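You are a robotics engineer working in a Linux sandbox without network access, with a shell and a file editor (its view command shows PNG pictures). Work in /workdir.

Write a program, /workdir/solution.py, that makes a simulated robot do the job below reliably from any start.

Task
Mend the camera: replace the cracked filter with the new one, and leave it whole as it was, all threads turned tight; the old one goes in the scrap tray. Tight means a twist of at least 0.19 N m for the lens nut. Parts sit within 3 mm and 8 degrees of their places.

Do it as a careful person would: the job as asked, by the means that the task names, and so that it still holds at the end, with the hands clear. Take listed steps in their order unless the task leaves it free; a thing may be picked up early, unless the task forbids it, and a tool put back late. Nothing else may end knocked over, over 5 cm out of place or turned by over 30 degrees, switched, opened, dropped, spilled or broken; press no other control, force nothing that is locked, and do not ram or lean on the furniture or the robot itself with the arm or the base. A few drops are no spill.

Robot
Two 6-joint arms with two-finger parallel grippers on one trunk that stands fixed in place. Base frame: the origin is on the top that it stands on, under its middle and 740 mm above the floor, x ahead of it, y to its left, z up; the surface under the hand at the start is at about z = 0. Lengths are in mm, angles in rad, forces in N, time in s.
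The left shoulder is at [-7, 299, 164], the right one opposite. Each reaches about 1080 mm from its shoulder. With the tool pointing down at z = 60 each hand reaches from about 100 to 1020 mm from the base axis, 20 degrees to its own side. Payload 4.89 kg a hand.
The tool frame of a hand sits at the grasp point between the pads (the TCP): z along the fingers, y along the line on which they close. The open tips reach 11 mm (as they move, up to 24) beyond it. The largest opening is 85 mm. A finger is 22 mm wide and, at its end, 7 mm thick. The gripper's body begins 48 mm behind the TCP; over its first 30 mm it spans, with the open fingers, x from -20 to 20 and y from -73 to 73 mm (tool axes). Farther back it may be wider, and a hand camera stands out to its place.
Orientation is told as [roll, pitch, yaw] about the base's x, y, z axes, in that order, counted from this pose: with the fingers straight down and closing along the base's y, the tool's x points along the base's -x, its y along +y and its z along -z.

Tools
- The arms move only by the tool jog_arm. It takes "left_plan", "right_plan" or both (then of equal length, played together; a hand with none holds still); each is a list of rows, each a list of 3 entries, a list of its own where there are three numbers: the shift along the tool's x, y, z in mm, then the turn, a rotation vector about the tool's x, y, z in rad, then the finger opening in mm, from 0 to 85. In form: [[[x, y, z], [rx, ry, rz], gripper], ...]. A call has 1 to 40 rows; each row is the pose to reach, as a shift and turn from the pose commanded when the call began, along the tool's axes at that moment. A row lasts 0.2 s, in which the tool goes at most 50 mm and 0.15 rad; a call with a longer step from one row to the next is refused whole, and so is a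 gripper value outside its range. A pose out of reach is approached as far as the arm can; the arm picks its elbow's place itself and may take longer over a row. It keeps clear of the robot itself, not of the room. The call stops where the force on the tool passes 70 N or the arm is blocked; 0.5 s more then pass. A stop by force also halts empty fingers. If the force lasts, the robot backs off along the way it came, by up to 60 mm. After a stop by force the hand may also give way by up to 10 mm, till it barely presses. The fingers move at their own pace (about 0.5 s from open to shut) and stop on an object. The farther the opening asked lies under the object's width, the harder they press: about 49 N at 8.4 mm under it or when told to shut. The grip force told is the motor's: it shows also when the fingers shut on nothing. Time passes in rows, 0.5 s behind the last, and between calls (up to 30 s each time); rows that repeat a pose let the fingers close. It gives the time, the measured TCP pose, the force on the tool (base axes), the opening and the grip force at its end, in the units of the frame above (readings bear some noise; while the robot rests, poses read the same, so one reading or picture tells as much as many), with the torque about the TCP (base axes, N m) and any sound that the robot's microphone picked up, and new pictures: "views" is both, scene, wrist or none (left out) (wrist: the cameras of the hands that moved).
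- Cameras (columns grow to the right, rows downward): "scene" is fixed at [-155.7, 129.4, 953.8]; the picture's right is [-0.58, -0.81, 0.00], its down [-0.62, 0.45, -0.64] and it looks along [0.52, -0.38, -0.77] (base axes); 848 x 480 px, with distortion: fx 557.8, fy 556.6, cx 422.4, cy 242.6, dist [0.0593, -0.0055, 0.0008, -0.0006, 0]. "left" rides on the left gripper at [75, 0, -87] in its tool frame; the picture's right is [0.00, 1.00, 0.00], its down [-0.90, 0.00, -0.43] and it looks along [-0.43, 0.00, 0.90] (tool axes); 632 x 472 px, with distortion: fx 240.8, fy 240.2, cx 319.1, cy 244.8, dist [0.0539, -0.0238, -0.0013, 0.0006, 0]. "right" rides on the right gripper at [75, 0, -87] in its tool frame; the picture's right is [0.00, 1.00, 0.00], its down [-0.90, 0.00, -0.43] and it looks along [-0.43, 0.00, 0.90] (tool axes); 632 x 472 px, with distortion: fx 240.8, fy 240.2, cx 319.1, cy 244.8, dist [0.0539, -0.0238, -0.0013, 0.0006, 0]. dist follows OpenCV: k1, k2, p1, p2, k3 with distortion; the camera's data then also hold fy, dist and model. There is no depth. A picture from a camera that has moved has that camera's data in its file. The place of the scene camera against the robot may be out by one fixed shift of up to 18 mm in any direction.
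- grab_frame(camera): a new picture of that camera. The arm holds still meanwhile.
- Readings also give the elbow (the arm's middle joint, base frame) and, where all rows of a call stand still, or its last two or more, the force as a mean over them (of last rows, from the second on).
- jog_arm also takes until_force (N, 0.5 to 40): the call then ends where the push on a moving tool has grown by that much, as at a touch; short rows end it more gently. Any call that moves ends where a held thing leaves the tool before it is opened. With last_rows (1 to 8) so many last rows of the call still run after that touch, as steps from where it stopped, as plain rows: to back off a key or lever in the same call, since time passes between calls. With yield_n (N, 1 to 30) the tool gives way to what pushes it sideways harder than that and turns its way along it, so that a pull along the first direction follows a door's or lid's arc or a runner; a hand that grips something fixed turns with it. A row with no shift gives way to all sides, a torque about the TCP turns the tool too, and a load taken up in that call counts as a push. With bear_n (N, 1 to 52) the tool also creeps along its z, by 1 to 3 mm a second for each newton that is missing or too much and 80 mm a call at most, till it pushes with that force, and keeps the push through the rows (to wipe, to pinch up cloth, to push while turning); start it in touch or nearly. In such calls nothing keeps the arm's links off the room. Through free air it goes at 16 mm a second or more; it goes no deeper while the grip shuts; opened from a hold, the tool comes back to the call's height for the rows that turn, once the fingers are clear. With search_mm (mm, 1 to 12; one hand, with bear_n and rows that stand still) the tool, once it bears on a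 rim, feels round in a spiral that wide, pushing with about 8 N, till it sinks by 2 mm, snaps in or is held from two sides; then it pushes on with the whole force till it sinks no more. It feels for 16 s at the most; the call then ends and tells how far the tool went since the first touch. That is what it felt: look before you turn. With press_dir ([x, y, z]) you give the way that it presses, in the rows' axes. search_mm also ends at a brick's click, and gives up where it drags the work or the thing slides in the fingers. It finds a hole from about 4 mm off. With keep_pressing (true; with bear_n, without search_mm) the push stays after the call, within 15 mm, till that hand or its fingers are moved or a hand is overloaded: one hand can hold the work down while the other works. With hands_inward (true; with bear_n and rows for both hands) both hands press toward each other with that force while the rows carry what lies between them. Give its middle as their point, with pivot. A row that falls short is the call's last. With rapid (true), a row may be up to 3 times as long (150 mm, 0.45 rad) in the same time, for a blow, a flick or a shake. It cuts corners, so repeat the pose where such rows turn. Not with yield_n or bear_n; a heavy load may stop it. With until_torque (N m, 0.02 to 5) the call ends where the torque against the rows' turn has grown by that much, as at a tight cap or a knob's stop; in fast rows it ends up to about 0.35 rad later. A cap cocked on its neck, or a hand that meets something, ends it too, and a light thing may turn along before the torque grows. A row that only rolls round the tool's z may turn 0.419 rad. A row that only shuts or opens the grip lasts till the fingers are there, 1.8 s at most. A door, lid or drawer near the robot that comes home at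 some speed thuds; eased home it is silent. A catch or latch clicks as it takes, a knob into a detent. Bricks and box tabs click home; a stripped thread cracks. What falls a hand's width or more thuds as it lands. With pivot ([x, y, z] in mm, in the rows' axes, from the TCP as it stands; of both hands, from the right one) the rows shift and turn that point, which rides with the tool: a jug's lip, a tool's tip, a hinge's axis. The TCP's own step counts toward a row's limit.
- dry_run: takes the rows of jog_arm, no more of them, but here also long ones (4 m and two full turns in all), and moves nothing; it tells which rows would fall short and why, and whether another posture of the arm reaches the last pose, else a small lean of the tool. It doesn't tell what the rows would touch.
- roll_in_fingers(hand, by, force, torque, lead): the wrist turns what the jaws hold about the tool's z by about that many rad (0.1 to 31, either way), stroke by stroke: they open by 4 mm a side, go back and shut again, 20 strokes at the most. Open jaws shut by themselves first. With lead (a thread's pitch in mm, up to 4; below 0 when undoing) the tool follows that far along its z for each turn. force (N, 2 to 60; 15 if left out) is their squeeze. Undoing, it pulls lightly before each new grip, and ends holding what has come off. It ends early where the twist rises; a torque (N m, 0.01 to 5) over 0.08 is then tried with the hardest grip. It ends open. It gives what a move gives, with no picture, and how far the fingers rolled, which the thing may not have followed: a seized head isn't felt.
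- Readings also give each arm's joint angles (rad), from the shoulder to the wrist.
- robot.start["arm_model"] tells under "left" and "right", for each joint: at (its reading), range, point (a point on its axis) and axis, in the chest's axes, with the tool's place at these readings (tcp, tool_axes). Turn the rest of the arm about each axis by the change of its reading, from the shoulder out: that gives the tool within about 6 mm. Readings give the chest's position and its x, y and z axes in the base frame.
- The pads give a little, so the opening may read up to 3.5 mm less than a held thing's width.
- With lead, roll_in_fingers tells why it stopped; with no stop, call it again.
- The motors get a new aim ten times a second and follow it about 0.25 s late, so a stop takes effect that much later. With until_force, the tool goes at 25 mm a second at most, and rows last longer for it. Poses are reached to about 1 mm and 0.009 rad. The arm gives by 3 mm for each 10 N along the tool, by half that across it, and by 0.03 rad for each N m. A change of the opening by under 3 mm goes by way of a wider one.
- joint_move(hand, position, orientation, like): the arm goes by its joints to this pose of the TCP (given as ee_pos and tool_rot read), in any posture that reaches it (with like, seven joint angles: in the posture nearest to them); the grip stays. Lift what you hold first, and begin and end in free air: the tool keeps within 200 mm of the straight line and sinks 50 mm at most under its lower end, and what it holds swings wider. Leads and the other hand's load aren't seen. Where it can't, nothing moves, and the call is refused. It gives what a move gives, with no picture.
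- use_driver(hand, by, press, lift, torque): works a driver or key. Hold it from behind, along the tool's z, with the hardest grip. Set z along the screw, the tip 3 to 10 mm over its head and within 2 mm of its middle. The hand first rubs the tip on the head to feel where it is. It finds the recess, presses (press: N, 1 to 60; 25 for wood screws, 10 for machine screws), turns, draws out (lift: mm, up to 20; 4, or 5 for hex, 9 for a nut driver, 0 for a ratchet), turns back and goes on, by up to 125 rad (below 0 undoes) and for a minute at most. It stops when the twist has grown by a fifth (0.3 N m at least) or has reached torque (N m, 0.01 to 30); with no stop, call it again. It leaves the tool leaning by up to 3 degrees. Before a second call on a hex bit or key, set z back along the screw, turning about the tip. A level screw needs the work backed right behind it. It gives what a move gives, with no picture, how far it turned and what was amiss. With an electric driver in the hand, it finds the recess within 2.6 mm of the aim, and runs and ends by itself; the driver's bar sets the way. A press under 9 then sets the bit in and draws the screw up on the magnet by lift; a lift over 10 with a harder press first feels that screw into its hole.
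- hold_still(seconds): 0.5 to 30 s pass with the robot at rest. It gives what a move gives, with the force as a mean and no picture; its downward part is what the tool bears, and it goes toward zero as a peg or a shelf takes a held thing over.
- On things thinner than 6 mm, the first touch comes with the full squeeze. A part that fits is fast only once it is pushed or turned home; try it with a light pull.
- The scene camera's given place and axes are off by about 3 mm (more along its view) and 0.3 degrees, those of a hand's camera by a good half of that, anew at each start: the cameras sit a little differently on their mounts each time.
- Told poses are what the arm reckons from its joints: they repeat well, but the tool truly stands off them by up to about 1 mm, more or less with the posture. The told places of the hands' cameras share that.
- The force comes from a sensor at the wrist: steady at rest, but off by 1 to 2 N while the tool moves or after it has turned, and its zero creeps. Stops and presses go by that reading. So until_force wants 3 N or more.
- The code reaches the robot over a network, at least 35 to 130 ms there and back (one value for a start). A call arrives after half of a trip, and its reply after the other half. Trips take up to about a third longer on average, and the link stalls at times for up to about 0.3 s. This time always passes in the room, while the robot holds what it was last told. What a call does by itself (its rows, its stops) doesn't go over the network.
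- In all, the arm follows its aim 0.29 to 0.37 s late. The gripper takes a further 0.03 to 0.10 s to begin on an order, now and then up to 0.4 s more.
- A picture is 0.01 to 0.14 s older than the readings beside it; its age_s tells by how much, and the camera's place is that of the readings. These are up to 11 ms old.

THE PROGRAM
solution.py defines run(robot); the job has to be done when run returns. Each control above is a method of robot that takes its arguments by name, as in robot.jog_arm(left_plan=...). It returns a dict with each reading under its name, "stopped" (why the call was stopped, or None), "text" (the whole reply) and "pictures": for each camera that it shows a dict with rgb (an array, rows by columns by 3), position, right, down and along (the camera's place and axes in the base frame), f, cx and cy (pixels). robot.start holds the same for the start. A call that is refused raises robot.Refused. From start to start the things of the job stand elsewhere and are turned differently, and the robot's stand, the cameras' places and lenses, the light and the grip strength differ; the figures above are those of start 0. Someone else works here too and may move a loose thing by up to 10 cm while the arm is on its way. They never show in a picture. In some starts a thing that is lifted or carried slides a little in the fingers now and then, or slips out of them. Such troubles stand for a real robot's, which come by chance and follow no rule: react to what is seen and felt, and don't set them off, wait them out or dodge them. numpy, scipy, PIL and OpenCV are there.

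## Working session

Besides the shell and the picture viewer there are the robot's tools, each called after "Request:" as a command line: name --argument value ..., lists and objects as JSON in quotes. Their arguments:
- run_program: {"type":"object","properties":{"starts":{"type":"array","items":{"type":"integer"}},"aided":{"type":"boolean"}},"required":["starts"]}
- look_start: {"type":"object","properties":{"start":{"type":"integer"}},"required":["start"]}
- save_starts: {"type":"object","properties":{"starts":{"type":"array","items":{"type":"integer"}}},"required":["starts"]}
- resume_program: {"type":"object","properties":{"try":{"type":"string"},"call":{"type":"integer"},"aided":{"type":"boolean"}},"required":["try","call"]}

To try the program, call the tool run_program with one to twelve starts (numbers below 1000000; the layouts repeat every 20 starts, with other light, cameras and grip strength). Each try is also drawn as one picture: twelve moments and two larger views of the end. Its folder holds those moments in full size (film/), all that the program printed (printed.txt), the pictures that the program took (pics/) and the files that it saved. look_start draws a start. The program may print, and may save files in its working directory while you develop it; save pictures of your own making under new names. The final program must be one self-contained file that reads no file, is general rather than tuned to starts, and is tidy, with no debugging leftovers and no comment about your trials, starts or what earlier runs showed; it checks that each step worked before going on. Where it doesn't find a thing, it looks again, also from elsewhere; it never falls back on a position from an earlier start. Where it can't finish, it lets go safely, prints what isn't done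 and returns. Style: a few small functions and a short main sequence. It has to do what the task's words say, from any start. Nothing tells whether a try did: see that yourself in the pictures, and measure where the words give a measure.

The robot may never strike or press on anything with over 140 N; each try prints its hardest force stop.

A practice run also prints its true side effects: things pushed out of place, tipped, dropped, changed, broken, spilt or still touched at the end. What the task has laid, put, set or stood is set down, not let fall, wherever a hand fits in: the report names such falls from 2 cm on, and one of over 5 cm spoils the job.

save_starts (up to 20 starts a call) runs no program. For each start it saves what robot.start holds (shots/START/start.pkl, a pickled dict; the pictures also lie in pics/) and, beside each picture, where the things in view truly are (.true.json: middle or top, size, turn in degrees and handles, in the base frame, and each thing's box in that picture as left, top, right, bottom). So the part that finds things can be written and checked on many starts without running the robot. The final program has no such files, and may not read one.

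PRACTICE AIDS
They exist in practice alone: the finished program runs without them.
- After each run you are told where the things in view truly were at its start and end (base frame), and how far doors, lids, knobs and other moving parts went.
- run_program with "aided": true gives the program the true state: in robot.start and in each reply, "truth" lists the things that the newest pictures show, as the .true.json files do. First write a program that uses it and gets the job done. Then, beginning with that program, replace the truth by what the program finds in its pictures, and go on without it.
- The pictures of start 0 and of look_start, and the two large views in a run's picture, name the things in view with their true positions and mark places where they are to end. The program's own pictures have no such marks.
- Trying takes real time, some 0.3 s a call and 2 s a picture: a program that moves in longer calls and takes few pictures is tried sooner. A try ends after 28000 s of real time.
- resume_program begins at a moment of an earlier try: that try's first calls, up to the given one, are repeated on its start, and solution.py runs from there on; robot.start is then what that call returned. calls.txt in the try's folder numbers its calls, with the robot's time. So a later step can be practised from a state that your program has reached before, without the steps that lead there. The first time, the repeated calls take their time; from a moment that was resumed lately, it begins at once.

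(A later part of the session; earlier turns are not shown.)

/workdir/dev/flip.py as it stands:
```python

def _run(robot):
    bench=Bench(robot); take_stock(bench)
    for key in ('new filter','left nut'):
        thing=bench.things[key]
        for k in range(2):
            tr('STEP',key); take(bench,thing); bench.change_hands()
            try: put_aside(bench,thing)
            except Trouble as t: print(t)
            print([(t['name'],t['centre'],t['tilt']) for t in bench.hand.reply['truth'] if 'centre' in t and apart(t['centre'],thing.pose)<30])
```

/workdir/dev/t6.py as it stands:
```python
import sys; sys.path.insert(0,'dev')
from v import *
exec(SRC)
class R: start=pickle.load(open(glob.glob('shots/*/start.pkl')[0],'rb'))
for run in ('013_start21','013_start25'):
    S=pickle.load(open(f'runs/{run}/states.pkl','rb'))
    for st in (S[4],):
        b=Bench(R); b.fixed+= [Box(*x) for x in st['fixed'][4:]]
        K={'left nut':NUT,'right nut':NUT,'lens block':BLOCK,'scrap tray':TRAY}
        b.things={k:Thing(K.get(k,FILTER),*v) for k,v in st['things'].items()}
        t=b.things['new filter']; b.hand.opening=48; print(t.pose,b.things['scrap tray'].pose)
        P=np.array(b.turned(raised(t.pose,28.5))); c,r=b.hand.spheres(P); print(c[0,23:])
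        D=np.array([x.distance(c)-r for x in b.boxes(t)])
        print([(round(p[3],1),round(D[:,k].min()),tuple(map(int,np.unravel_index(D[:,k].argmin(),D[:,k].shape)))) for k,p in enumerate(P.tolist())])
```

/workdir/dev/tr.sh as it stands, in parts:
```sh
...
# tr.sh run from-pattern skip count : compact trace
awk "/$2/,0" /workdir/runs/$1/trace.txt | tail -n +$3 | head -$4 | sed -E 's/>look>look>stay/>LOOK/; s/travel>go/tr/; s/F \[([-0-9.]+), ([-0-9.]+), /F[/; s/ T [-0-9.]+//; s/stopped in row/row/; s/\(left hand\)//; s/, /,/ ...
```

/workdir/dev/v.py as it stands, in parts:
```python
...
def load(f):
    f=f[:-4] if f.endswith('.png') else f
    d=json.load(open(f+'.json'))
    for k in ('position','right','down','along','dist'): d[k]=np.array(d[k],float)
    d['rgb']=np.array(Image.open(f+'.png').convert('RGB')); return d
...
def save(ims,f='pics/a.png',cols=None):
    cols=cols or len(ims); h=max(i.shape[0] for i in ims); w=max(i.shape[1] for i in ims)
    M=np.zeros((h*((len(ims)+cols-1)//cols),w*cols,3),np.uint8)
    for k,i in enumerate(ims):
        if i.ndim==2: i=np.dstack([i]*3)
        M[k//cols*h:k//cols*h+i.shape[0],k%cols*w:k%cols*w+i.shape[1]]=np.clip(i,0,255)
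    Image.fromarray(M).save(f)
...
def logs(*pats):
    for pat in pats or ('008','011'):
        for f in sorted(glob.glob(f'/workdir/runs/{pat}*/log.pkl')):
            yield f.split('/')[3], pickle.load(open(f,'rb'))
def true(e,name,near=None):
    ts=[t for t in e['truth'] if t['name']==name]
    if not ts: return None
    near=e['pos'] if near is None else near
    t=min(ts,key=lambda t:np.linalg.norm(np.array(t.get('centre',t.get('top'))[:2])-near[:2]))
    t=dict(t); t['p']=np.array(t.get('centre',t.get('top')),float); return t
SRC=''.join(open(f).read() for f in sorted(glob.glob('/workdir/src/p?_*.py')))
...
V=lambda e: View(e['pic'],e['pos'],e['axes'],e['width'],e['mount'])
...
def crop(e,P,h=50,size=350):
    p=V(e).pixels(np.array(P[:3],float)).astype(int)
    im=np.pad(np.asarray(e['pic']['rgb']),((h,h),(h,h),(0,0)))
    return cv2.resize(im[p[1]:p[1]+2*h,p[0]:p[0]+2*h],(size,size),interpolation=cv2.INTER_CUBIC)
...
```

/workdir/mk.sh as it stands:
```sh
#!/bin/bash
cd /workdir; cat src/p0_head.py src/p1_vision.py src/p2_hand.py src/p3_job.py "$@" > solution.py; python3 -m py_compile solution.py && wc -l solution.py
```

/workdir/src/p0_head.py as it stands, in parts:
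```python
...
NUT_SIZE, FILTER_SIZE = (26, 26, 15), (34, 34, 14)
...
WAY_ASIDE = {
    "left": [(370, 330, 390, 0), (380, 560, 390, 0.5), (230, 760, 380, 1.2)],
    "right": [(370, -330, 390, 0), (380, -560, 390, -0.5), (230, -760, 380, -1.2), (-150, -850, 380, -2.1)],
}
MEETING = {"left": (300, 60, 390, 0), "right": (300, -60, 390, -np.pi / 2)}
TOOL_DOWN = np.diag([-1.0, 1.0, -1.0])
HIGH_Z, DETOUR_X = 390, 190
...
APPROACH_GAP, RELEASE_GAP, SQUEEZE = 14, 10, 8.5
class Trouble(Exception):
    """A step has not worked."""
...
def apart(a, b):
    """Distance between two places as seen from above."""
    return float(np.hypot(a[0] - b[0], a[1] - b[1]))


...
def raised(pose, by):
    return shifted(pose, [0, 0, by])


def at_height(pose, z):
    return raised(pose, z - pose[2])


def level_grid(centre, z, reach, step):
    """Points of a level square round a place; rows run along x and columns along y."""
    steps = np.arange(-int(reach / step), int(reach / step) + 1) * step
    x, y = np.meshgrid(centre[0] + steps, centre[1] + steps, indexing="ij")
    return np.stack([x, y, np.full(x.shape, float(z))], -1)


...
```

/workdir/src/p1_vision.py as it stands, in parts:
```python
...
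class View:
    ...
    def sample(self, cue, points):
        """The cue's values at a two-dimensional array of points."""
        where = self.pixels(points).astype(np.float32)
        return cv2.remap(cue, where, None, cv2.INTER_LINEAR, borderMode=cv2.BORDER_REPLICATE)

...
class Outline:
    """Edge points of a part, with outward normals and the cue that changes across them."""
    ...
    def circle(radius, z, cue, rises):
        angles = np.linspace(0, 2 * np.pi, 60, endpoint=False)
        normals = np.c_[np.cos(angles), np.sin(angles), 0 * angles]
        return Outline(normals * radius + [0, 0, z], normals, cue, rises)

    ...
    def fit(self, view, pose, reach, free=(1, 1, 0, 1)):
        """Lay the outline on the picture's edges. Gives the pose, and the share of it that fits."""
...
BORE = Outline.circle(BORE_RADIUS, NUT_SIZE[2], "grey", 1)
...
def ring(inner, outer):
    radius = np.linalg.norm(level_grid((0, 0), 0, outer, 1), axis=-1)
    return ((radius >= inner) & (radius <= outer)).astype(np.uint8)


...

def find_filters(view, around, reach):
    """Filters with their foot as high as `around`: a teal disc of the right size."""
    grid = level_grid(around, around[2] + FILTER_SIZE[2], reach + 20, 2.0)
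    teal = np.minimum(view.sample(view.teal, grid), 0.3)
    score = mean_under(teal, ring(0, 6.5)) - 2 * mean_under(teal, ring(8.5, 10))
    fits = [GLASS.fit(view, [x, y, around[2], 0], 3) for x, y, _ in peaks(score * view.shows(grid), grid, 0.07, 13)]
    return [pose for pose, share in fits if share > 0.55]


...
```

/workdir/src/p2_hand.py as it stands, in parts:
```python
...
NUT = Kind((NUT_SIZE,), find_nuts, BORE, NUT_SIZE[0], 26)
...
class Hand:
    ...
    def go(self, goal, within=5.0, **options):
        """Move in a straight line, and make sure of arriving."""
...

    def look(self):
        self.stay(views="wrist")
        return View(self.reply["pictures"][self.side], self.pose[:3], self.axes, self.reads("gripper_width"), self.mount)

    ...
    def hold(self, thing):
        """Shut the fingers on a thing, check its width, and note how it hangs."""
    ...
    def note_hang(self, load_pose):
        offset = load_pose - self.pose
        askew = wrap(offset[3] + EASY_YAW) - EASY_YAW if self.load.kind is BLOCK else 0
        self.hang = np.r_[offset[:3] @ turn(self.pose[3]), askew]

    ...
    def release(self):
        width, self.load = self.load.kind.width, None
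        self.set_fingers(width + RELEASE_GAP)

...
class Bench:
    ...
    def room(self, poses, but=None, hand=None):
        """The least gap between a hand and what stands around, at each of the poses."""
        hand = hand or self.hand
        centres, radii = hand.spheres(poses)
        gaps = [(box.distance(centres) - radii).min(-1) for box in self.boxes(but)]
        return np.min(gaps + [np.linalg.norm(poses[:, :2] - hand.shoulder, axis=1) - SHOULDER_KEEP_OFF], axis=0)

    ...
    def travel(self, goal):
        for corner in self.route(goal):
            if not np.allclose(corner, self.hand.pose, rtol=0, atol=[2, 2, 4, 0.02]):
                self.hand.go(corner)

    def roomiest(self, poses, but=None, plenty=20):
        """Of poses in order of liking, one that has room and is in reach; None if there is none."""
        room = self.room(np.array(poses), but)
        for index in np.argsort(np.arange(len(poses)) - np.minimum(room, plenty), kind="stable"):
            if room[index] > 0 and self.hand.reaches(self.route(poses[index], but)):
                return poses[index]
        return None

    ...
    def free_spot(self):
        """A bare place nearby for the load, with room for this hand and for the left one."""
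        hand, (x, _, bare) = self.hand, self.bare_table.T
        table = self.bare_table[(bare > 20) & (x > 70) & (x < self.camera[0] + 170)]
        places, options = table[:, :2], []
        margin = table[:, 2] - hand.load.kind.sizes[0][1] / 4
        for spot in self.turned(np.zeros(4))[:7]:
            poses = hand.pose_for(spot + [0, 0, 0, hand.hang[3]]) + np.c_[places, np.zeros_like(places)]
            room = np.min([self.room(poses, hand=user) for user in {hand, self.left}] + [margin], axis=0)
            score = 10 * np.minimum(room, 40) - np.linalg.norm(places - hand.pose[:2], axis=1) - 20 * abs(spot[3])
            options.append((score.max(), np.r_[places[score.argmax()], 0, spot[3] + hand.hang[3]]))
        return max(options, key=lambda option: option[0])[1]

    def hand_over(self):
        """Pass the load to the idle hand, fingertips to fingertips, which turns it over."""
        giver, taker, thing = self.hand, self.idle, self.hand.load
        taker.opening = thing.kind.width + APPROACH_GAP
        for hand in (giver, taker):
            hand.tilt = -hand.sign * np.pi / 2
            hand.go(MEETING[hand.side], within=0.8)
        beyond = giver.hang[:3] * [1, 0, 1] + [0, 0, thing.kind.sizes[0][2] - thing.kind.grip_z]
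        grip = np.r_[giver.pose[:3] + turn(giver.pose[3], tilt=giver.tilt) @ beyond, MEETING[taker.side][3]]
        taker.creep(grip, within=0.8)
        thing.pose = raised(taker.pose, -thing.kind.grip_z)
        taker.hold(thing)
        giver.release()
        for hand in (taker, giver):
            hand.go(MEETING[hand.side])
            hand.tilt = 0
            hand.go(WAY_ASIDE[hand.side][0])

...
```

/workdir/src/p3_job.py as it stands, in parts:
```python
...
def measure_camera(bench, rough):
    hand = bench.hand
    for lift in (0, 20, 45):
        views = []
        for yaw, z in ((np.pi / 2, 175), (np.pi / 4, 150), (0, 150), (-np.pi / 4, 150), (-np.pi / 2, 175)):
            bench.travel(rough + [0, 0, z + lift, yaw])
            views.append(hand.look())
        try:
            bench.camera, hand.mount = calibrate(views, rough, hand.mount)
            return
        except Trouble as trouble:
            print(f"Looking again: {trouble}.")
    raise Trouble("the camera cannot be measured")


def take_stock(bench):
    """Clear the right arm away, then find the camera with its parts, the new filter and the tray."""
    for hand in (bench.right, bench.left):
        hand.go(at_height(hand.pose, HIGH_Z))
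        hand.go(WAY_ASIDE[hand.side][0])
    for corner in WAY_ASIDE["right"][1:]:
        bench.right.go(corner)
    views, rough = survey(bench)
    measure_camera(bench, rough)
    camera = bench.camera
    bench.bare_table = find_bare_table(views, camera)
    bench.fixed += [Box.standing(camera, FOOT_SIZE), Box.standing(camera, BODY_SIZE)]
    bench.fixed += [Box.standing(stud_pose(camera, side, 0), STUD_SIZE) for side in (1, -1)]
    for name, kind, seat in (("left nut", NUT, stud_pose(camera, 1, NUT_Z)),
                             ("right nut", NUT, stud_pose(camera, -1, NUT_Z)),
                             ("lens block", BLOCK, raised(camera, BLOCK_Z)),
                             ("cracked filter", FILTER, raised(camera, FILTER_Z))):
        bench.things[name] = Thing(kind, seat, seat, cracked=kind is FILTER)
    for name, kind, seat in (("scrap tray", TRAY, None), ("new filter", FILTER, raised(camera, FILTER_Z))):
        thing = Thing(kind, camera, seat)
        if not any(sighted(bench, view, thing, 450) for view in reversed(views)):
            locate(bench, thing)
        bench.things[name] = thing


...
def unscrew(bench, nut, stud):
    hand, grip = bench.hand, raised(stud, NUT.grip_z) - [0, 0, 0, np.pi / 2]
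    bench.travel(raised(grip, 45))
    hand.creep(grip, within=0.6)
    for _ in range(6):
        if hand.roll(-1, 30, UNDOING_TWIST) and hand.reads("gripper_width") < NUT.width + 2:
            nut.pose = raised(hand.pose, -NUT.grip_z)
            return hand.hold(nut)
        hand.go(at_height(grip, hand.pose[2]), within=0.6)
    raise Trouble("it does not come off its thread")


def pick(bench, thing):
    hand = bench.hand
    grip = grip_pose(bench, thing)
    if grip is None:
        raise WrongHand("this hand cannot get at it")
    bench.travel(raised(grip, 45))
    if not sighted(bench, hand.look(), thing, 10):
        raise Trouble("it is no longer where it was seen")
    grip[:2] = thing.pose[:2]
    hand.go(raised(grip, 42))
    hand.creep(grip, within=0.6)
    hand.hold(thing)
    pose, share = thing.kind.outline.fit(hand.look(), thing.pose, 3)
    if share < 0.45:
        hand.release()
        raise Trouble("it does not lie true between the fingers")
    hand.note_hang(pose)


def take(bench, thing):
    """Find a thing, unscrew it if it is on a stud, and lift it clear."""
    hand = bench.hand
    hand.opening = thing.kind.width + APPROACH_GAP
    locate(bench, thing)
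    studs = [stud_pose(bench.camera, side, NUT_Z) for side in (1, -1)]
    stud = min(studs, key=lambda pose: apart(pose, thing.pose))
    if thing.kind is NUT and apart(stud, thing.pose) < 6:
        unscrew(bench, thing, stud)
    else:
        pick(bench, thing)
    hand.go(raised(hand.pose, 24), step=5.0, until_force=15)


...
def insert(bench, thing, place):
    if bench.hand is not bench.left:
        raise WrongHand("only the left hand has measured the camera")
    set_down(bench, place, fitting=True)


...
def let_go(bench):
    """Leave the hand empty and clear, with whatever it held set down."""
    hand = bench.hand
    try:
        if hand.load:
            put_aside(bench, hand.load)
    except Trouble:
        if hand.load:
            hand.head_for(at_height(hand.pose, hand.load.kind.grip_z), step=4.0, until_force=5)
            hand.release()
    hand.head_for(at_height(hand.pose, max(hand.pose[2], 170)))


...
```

```bash
cd /workdir && cut -c1-260 runs/016_start0/trace.txt | head -12; ls runs/016_start0; tail -3 runs/016_start0/calls.txt | cut -c1-400
```

```text
1 _run>go l 2.8 [189.6, -39.7, 199.8] [0.0, 0.0] F [-0.1, 0.5, 0.8] T 0.0 w 48.2 0.0    
2 _run>go l 4.1 [100.0, -39.0, 200.8] [0.0, 0.0] F [0.9, 0.3, 0.4] T 0.01 w 48.2 0.1    
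4 _run DRY left hand would fall short: row 2 (row 2: the arm would meet the robot's body; short by 4.
13 _run DRY left hand would fall short: row 1, 2 (row 1: joint 6 at its end (1 is at the shoulder); sh
15 _run>go l 6.5 [81.5, -69.2, 200.1] [0.0, 0.0] F [0.2, 0.4, 0.6] T 0.01 w 48.2 0.0    
17 _run DRY left hand would fall short: row 2 (row 2: the arm would meet the robot's body; short by 24
26 _run DRY left hand would fall short: row 1, 2 (row 1: joint 6 at its end (1 is at the shoulder); sh
28 _run>go l 8.7 [66.1, -20.3, 199.9] [0.0, 0.0] F [0.3, -0.3, 0.0] T 0.01 w 48.2 0.0    
29 _run>go l 9.7 [66.2, -20.5, 199.8] [0.0, 0.0] F [0.3, -0.7, 0.3] T 0.01 w 48.2 0.0    
30 _run>go l 10.6 [66.2, -20.5, 199.8] [0.0, 0.0] F [0.3, -0.2, -0.1] T 0.01 w 48.2 0.1    
Traceback (most recent call last):
  File "solution.py", line 958, in run
calls.txt
film
film.png
log.pkl
pics
printed.txt
solution.py
states.pkl
trace.txt
28 8.7 s jog_arm
29 9.7 s jog_arm
30 10.6 s jog_arm
```

```bash
cd /workdir && cat > /tmp/e.py <<'E'
import sys; sys.path.insert(0,'dev'); from ed import sub
sub(0,"((-20, 0), (160, 44, 104)), ((-70, 0), (90, 24, 900))]","((-17, 0), (166, 50, 114)), ((-70, 0), (90, 24, 900))]")
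E
python3 /tmp/e.py; python3 dev/t6.py | grep '^\[('
```

```text
[(0.0, -3, (2, 20)), (-0.5, -9, (2, 20)), (0.5, -15, (2, 14)), (-1.0, -8, (2, 20)), (1.0, -34, (2, 14)), (-1.6, -10, (0, 13)), (1.6, -10, (0, 12)), (-2.1, -34, (2, 15)), (-2.6, -15, (2, 15)), (-3.1, -7, (2, 22)), (2.1, -9, (2, 22)), (-3.7, -14, (2, 22))]
[(0.0, -8, (2, 14)), (-0.5, -8, (2, 20)), (0.5, -24, (2, 14)), (-1.0, -9, (2, 20)), (1.0, -15, (0, 12)), (-1.6, -3, (2, 20)), (1.6, -8, (2, 22)), (-2.1, -15, (0, 13)), (-2.6, -24, (2, 15)), (-3.1, -8, (2, 15)), (2.1, -13, (2, 22)), (-3.7, -1, (2, 22))]
```

```bash
cd /workdir && cat > /tmp/e.py <<'E'
import sys; sys.path.insert(0,'dev'); from ed import sub
sub(1,"LEAFLET_WIDTH - (left - right) / 2,","LEAFLET_WIDTH + 10 - (left - right) / 2,")
sub(2,"def roomiest(self, poses, but=None, plenty=20):","def roomiest(self, poses, but=None, least=0, plenty=20):","if room[index] > 0 and","if room[index] > least and",
"        self.camera, self.bare_table, self.things = None, None, {}\n","        self.camera, self.bare_table, self.things = None, None, {}\n        self.leeway = LEEWAY\n")
sub(0,"APPROACH_GAP, RELEASE_GAP","LEEWAY = 10  # how far the hand's generous spheres may overlap things while it feels its way to a grip\nAPPROACH_GAP, RELEASE_GAP")
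sub(3,"bench.roomiest(poses, but=thing)","bench.roomiest(poses, thing, -bench.leeway)","bench.roomiest(poses, but=thing, plenty=4)","bench.roomiest(poses, thing, -bench.leeway, plenty=4)",
'''        hand.release()
        raise Trouble("it does not lie''','''        raise Trouble("it does not lie''',
'''    hand = bench.left
    for _''','''    hand, bench.leeway = bench.left, LEEWAY
    for _''',
"                hand = bench.right if hand is bench.left else bench.left\n","                hand, bench.leeway = bench.idle, bench.leeway + 4\n")
E
python3 /tmp/e.py; ./mk.sh dev/trace.py dev/flip.py
```

```text
971 solution.py
```

Request:
run_program --starts '[5]' --aided true

```text
start 5: the program ran to its end; ended at 530 s after 203 calls; force stops 0; side effects: cr nut is still touched; picture: runs/017_start5/film.png
truly, at the start (base frame, mm): new filter middle [81.0, -69.0, 7.0], turned -21.0 degrees; lens block middle [180.0, 35.0, 89.0], turned -90.0 degrees; lens nut middle [180.0, 91.0, 88.0], turned -90.0 degrees; lens nut middle [180.0, -21.0, 88.0], turned -90.0 degrees; scrap tray top [156.0, -194.0, 4.0], turned -37.0 degrees; leaflet middle [379.0, 134.0, 133.0], turned -89.0 degrees; notebook middle [460.0, -435.0, 7.0], turned -83.0 degrees
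truly, at the end (base frame, mm): new filter middle [241.0, 191.0, 7.0], turned -21.0 degrees; lens block middle [180.0, 35.0, 89.0], turned -90.0 degrees; lens nut middle [349.0, 419.0, 49.0], turned -103.0 degrees; lens nut middle [180.0, -21.0, 88.0], turned -90.0 degrees; scrap tray top [156.0, -194.0, 4.0], turned -37.0 degrees; parts bin middle [470.0, 535.0, 63.0], turned -90.0 degrees; leaflet middle [379.0, 134.0, 133.0], turned -89.0 degrees; vision chip case middle [65.0, -860.0, 9.0], turned -6.0 degrees; white mailer left inner wall middle [21.0, -979.0, 2.0], turned to 0.0 degrees (shut 90.0, open 0.0); white mailer left front ear middle [-68.0, -1054.0, 2.0], turned to -0.0 degrees (shut 90.0, open 0.0); white mailer left wall top middle [21.0, -1012.0, 2.0], turned to 0.0 degrees (shut 90.0, open 0.0)
truly, parts that move: white mailer left inner wall turns from 90 (shut) to 0 (open) degrees: 0 at the start, 0 to 0 on the way, 0 at the end; white mailer left front ear turns from 90 (shut) to 0 (open) degrees: -0 at the start, -0 to -0 on the way, -0 at the end; white mailer left wall top turns from 90 (shut) to 0 (open) degrees: 0 at the start, 0 to 0 on the way, 0 at the end
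[('new filter', [336.0, -337.0, 7.0], 180)]
[('new filter', [241.0, 191.0, 7.0], 0)]
[]
it does not come to rest at the right height
[('lens nut', [349.0, 419.0, 49.0], 1)]
```

```bash
cd /workdir && tail -32 runs/017_start5/trace.txt | sed -E 's/_run>//; s/change_hands>//; s/>look>look>stay/>LOOK/; s/travel>go/tr/; s/ T [-0-9.]+//; s/, /,/g' | cut -c1-150; cat > /tmp/a.py <<'E'
import sys; sys.path.insert(0,'dev')
from v import *
exec(SRC)
ims=[]
L=pickle.load(open('runs/017_start5/log.pkl','rb'))
print([(i,e['tag'],e['side'][0]) for i,e in enumerate(L)][13:])
for i in (14,15,17,18,19,20): ims.append(crop(L[i],L[i]['things']['new filter']+[0,0,8,0],size=250))
for i in (24,25,27,28): ims.append(crop(L[i],L[i]['things']['left nut']+[0,0,8,0],size=250))
save(ims,cols=5)
E
python3 /tmp/a.py
```

```text
   fit pick [ 338.41 -336.38    0.      0.  ] 0.73
   hang [ -0.386   0.324 -26.4     0.   ]
177 take>go r 475.1 [337.8,-336.7,49.7] [0.003,0.005] F [0.1,-0.2,-0.7] w 25.2 40.0    
178 tr r 477.7 [337.7,-336.8,389.7] [0.002,0.005] F [-0.2,-0.1,-1.1] w 25.2 40.9    
179 tr r 478.8 [369.9,-330.2,390.3] [-0.002,0.004] F [-0.6,-0.1,-0.5] w 25.2 40.8    
180 go l 480.9 [380.0,559.9,390.2] [-0.002,0.499] F [-2.3,-0.4,0.4] w 36.0 0.0    
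181 go l 483.1 [369.7,330.1,389.6] [0.004,0.005] F [-2.0,-1.3,0.6] w 36.0 0.1    
182 hand_over>go r 487.0 [300.5,-59.7,390.2] [1.571,-0.189] F [1.2,6.4,-2.8] w 25.2 40.6    
183 hand_over>go l 490.6 [299.3,60.6,391.0] [-0.005,-0.003] F [-0.9,0.7,-2.3] w 40.0 0.0    
184 hand_over>go l 491.7 [300.0,59.7,389.9] [0.005,0.003] F [0.2,0.3,-2.5] w 40.0 0.0    
185 hand_over>creep>go l 496.1 [300.0,-22.5,390.1] [-0.004,-0.002] F [0.2,0.0,0.4] w 40.0 0.0    
186 hand_over>hold>set_fingers>stay l 497.2 [299.6,-22.3,390.3] [-0.004,-0.002] F [-1.1,-0.9,4.6] w 24.8 35.6    
   hang [  0.401  -0.198 -26.2     0.   ]
187 hand_over>release>set_fingers>stay r 499.2 [300.7,-60.1,389.4] [1.571,-0.494] F [2.1,6.8,-2.6] w 36.0 0.1    
188 hand_over>go l 500.9 [301.1,60.3,390.0] [-0.004,-0.002] F [-0.2,-1.1,0.4] w 24.8 36.3    
189 hand_over>go l 504.4 [369.5,329.7,390.8] [0.004,0.003] F [-2.9,-2.1,2.2] w 24.8 35.8    
190 hand_over>go r 505.6 [299.9,-59.8,391.0] [1.571,-0.665] F [1.1,6.6,-2.8] w 36.0 0.0    
191 hand_over>go r 509.5 [371.1,-329.5,390.2] [-0.004,0.002] F [0.2,-0.2,0.2] w 36.0 0.0    
192 go r 511.6 [378.9,-560.0,390.5] [-0.002,-0.499] F [0.7,1.6,-2.5] w 36.0 0.1    
193 go r 513.8 [229.8,-760.2,378.7] [0.004,-1.201] F [1.4,2.9,-4.7] w 36.0 0.1    
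194 go r 516.5 [-149.9,-849.9,378.9] [0.003,-2.099] F [2.0,4.3,-7.3] w 36.0 0.0    
195 put_aside>set_down>tr l 519.4 [348.4,418.7,390.8] [0.0,1.045] F [-1.3,-1.1,1.5] w 24.8 36.1    
196 put_aside>set_down>tr l 521.9 [348.2,418.3,61.0] [-0.002,1.045] F [-1.6,-0.5,2.4] w 24.8 36.0    
197 put_aside>set_down>note_slide>LOOK l 522.8 [348.2,418.4,61.0] [0.0,1.045] F [-1.5,-0.8,2.6] w 24.8 36.0    PIC30
   hang [  0.401  -0.198 -24.663   0.   ]
198 put_aside>set_down>go l 524.0 [348.5,418.3,50.5] [0.0,1.045] F [-1.3,-1.8,2.9] w 24.8 35.4    
199 put_aside>set_down>go l 525.2 [347.5,418.3,50.4] [0.0,1.054] F [-1.4,-1.1,2.7] w 24.8 35.9    
200 put_aside>set_down>go l 526.3 [347.4,418.3,51.0] [-0.005,1.045] F [-1.4,-0.5,2.6] w 24.8 35.7    
201 put_aside>set_down l 528.0 [348.2,418.7,41.7] [-0.005,1.045] F [0.5,-0.8,0.6] w 24.8 35.9   stopped in row 5 (left hand): the force on the tool ch
202 put_aside>set_down>note_slide>LOOK l 528.9 [348.1,418.7,41.7] [-0.005,1.045] F [0.5,-1.0,0.2] w 24.8 35.9    PIC31
   hang [  0.401  -0.198 -24.521   0.   ]
203 put_aside>set_down>go l 530.1 [348.5,418.8,67.8] [0.007,1.046] F [0.3,-0.8,-1.0] w 24.8 36.4    
[(13, 'locate', 'l'), (14, 'pick', 'l'), (15, 'pick', 'l'), (16, 'note_slide', 'r'), (17, 'confirm', 'r'), (18, 'locate', 'r'), (19, 'pick', 'r'), (20, 'pick', 'r'), (21, 'note_slide', 'l'), (22, 'confirm', 'l'), (23, 'locate', 'l'), (24, 'note_slide', 'r'), (25, 'note_slide', 'r'), (26, 'confirm', 'r'), (27, 'locate', 'r'), (28, 'pick', 'r'), (29, 'pick', 'r'), (30, 'note_slide', 'l'), (31, 'note_slide', 'l')]
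```

View /workdir/pics/a.png

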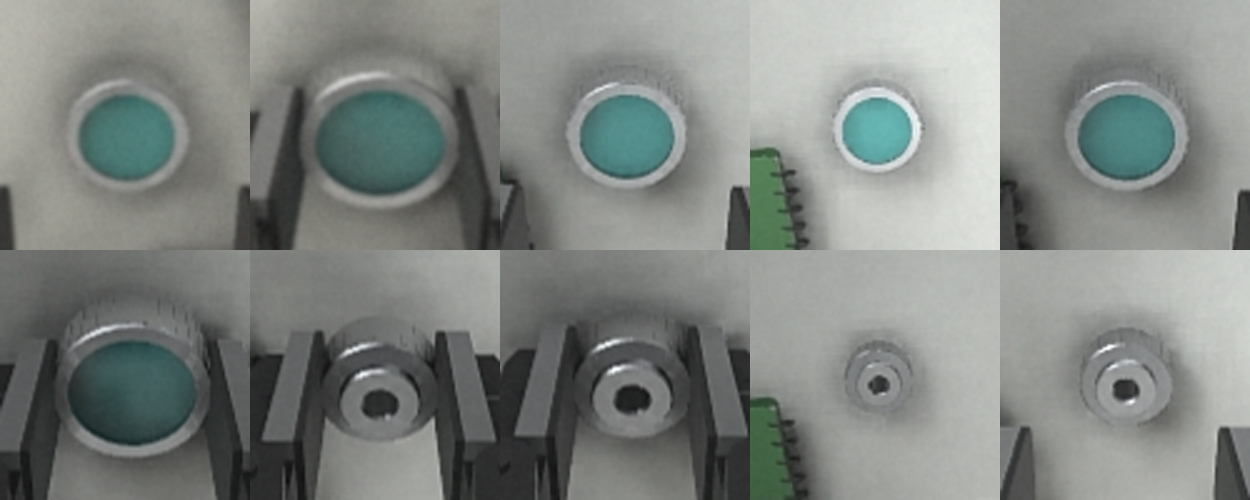

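View /workdir/runs/017_start5/film.png

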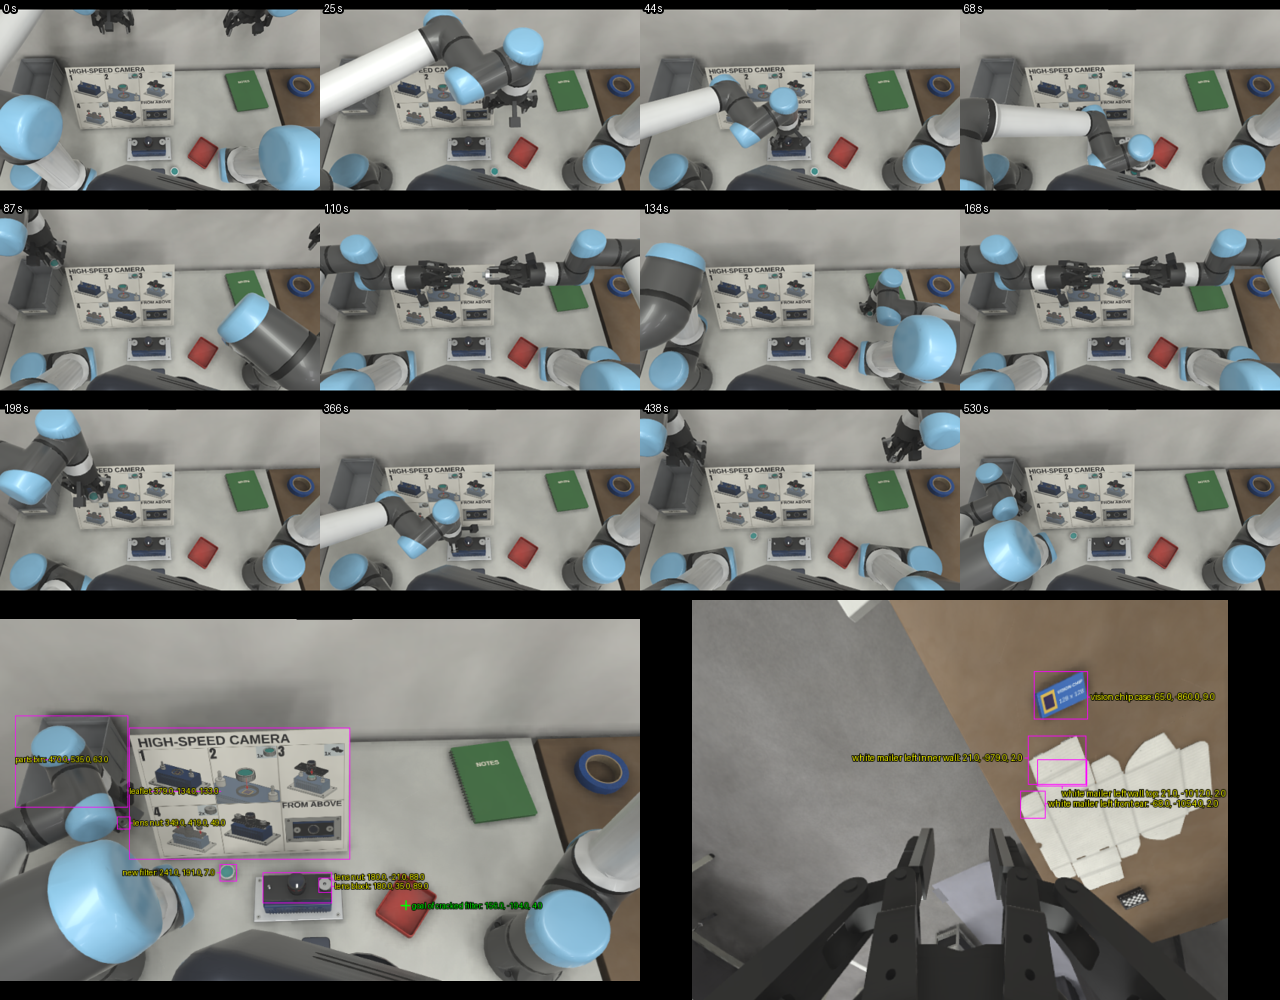

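```bash
cd /workdir && cat > /tmp/a.py <<'E'
import sys; sys.path.insert(0,'dev')
from v import *
exec(SRC)
for f in sorted(glob.glob('runs/01[23]*/states.pkl')):
    S=pickle.load(open(f,'rb'))[3]; print(f[5:16],S['camera'][:2].round(),[tuple(int(x) for x in (S['things'][k][0]-S['camera'])[:2]) for k in ('left nut','right nut','lens block')])
up=[];down=[]
for n,L in logs('012','013','014','017'):
    for i,e in enumerate(L):
        if abs(e['width']-25.2)<1.2 and e['pos'][2]<30:
            v=V(e); p,s=BORE.fit(v,[*e['pos'][:2],0,0],3)
            t=true(L[i-1],'lens nut',e['pos']); tilt=t['tilt'] if t and apart(t['p'],e['pos'])<10 else -1
            r=[s]+[Outline.circle(R,15,'grey',-1).fit(v,p,1.0)[1] for R in (7,7.5,8,8.5)]
            (up if tilt in(0,1) else down).append(r+[tilt])
print(np.percentile(up,[0,50,100],axis=0),len(up)); print(np.array(down))
E
python3 /tmp/a.py
```

```text
Traceback (most recent call last):
  File "/tmp/a.py", line 5, in <module>
    S=pickle.load(open(f,'rb'))[3]; print(f[5:16],S['camera'][:2].round(),[tuple(int(x) for x in (S['things'][k][0]-S['camera'])[:2]) for k in ('left nut','right nut','lens block')])
      ~~~~~~~~~~~~~~~~~~~~~~~~~^^^
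IndexError: list index out of range
```

```bash
cd /workdir && sed -i "s/runs\/01\[23\]\*/runs\/013*/" /tmp/a.py && python3 /tmp/a.py
```

```text
013_start13 [230. -15.] [(36, 167), (-36, -168), (-131, -192)]
013_start20 [280. -65.] [(108, 119), (-107, -120), (-108, 144)]
013_start21 [ 131.  135.] [(120, 47), (84, -156), (107, -60)]
013_start24 [ 180.   85.] [(96, 119), (24, -168), (143, -251)]
013_start25 [ 180.   35.] [(59, -155), (59, -312), (-95, 95)]
013_start26 [ 280.   85.] [(37, 168), (108, -120), (-120, 23)]
013_start27 [ 329.  135.] [(35, 167), (83, -155), (-120, 11)]
013_start28 [ 180.   85.] [(83, -156), (96, -239), (-95, 47)]
013_start29 [281. -16.] [(156, 155), (-108, -107), (-119, 119)]
013_start30 [ 279.   85.] [(109, 119), (108, -120), (-119, 24)]
013_start31 [ 280.   85.] [(108, 119), (108, -120), (36, 191)]
013_start42 [130. -65.] [(96, 144), (96, -108), (12, 192)]
[[ 1.    0.09  0.1   0.08  0.17  0.  ]
 [ 1.    0.24  0.25  0.23  0.28  0.  ]
 [ 1.    0.41  0.39  0.45  0.42  0.  ]] 37
[[  0.75   0.48   0.57   0.7    0.71 180.  ]
 [  0.78   0.6    0.57   0.68   0.55  -1.  ]
 [  0.83   0.58   0.57   0.63   0.58 180.  ]
 [  0.77   0.59   0.53   0.63   0.48 180.  ]
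 [  0.82   0.58   0.5    0.65   0.58 180.  ]
 [  0.73   0.58   0.48   0.67   0.52  -1.  ]
 [  0.72   0.58   0.5    0.65   0.43 180.  ]
 [  0.77   0.57   0.57   0.73   0.57 180.  ]
 [  0.75   0.59   0.57   0.67   0.52 180.  ]
 [  0.7    0.48   0.58   0.67   0.68 180.  ]
 [  0.98   0.55   0.52   0.7    0.48 180.  ]
 [  0.82   0.58   0.59   0.71   0.58 180.  ]
 [  0.73   0.55   0.58   0.77   0.63 180.  ]
 [  0.72   0.62   0.57   0.7    0.58 180.  ]
 [  0.68   0.44   0.57   0.81   0.53 179.  ]
 [  0.73   0.55   0.64   0.65   0.48  -1.  ]]
```

```bash
cd /workdir && cat > /tmp/a.py <<'E'
import sys; sys.path.insert(0,'dev')
from v import *
exec(SRC)
up=[];down=[]
for n,L in logs('012','013','014','017'):
    for i,e in enumerate(L):
        if abs(e['width']-25.2)<1.2 and e['pos'][2]<30:
            v=V(e); p,s=BORE.fit(v,[*e['pos'][:2],0,0],3)
            t=true(L[i-1],'lens nut',e['pos']); tilt=t['tilt'] if t and apart(t['p'],e['pos'])<10 else -1
            g=v.sample(v.grey,level_grid(p,15,11,.5)); R=np.linalg.norm(level_grid((0,0),0,11,.5),axis=-1)
            face=g[(R>5.5)&(R<10.5)]; m=g[(R>5.5)&(R<7)].mean()
            r=[g[abs(R-k)<.3].mean()/m for k in (3,3.5,4,5,8,9,10,11)]+[face.std()/face.mean(),np.percentile(face,10)/np.percentile(face,85)]
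            (up if tilt in(0,1) else down).append(r)
print(np.percentile(up,[0,50,100],axis=0),len(up)); print(np.percentile(down,[0,50,100],axis=0))
E
python3 /tmp/a.py
```

```text
[[ 0.56  0.78  0.95  1.01  0.97  0.95  0.93  0.9   0.05  0.83]
 [ 0.6   0.8   0.97  1.01  0.98  0.95  0.93  0.91  0.07  0.84]
 [ 0.74  0.87  0.99  1.02  0.98  0.97  0.94  0.92  0.08  0.87]] 37
[[ 0.44  0.59  0.8   0.99  0.85  0.7   0.67  0.62  0.21  0.5 ]
 [ 0.53  0.68  0.88  1.    0.87  0.73  0.71  0.67  0.24  0.54]
 [ 0.57  0.72  0.91  1.01  0.91  0.74  0.72  0.69  0.26  0.56]]
```

```bash
cd /workdir && cat > /tmp/e.py <<'E'
import sys; sys.path.insert(0,'dev'); from ed import sub
sub(0,'{"left": (300, 60, 390, 0), "right": (300, -60,','{"left": (370, 60, 390, 0), "right": (370, -60,')
sub(1,'''def find_filters(view''','''def is_upside_down(view, pose):
    """Whether a nut shows its collar in place of an even face."""
    face = view.sample(view.grey, level_grid(pose, pose[2] + NUT_SIZE[2], 10, 1.0))[ring(5.5, 10) > 0]
    return face.std() > 0.14 * face.mean()


def find_filters(view''')
s=open('src/p2_hand.py').read(); i=s.index('        for hand in (taker, giver):')
s=s[:i]+'''
    def part_hands(self):
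        """Draw the hands apart, point them down, and send the idle one aside."""
        for hand, way in ((self.idle, WAY_ASIDE[self.idle.side]), (self.hand, WAY_ASIDE[self.hand.side][:1])):
            if hand.tilt:
                hand.go(np.r_[way[0][:3], hand.pose[3]])
                hand.tilt = 0.0
            for corner in way:
                hand.go(corner)

    def change_hands(self):
        """Fetch the idle arm, pass it any load, and send the other one aside."""
        self.travel(np.array(WAY_ASIDE[self.hand.side][0], float))
        for corner in WAY_ASIDE[self.idle.side][-2::-1]:
            self.idle.go(corner)
        if self.hand.load:
            self.hand_over()
        self.hand, self.idle = self.idle, self.hand
        self.part_hands()


'''
open('src/p2_hand.py','w').write(s)
sub(2,'''        hand, (x, _, bare) = self.hand, self.bare_table.T
        table = self.bare_table[(bare > 20) & (x > 70) & (x < self.camera[0] + 170)]
''','''        hand, (x, y, bare) = self.hand, self.bare_table.T
        table = self.bare_table[(bare > 20) & (x > 70) & (x < self.camera[0] + 170) & (abs(y - self.camera[1]) < 315)]
''')
sub(3,'''    for hand in (bench.right, bench.left):
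        hand.go(at_height(hand.pose, HIGH_Z))
        hand.go(WAY_ASIDE[hand.side][0])
    for corner in WAY_ASIDE["right"][1:]:
        bench.right.go(corner)
''','''    for hand in (bench.right, bench.left):
        hand.go(at_height(hand.pose, HIGH_Z))
    bench.part_hands()
''',
'''    pose, share = thing.kind.outline.fit(hand.look(), thing.pose, 3)
    if share < 0.45:
        raise Trouble("it does not lie true between the fingers")
    hand.note_hang(pose)
''','''    view = hand.look()
    pose, share = thing.kind.outline.fit(view, thing.pose, 3)
    if share < 0.45:
        raise Trouble("it does not lie true between the fingers")
    hand.note_hang(pose)
    hand.lift()
    if thing.kind is NUT and is_upside_down(view, pose):
        print("Turning the nut over.")
        bench.change_hands()
''',
'''            return hand.hold(nut)''','''            hand.hold(nut)
            return hand.lift()''',
'''    hand.go(raised(hand.pose, 24), step=5.0, until_force=15)
''','',
'''    hand = bench.hand
    hand.opening = thing.kind.width + APPROACH_GAP
''','''    bench.hand.opening = thing.kind.width + APPROACH_GAP
''',
'''    try:
        if hand.load:
            put_aside''','''    try:
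        if hand.tilt:
            bench.part_hands()
        if hand.load:
            put_aside''')
sub(2,'''    def look(self):''','''    def lift(self):
        self.go(raised(self.pose, 24), step=5.0, until_force=15)

    def look(self):''')
E
python3 /tmp/e.py; ./mk.sh dev/trace.py
```

```text
978 solution.py
```

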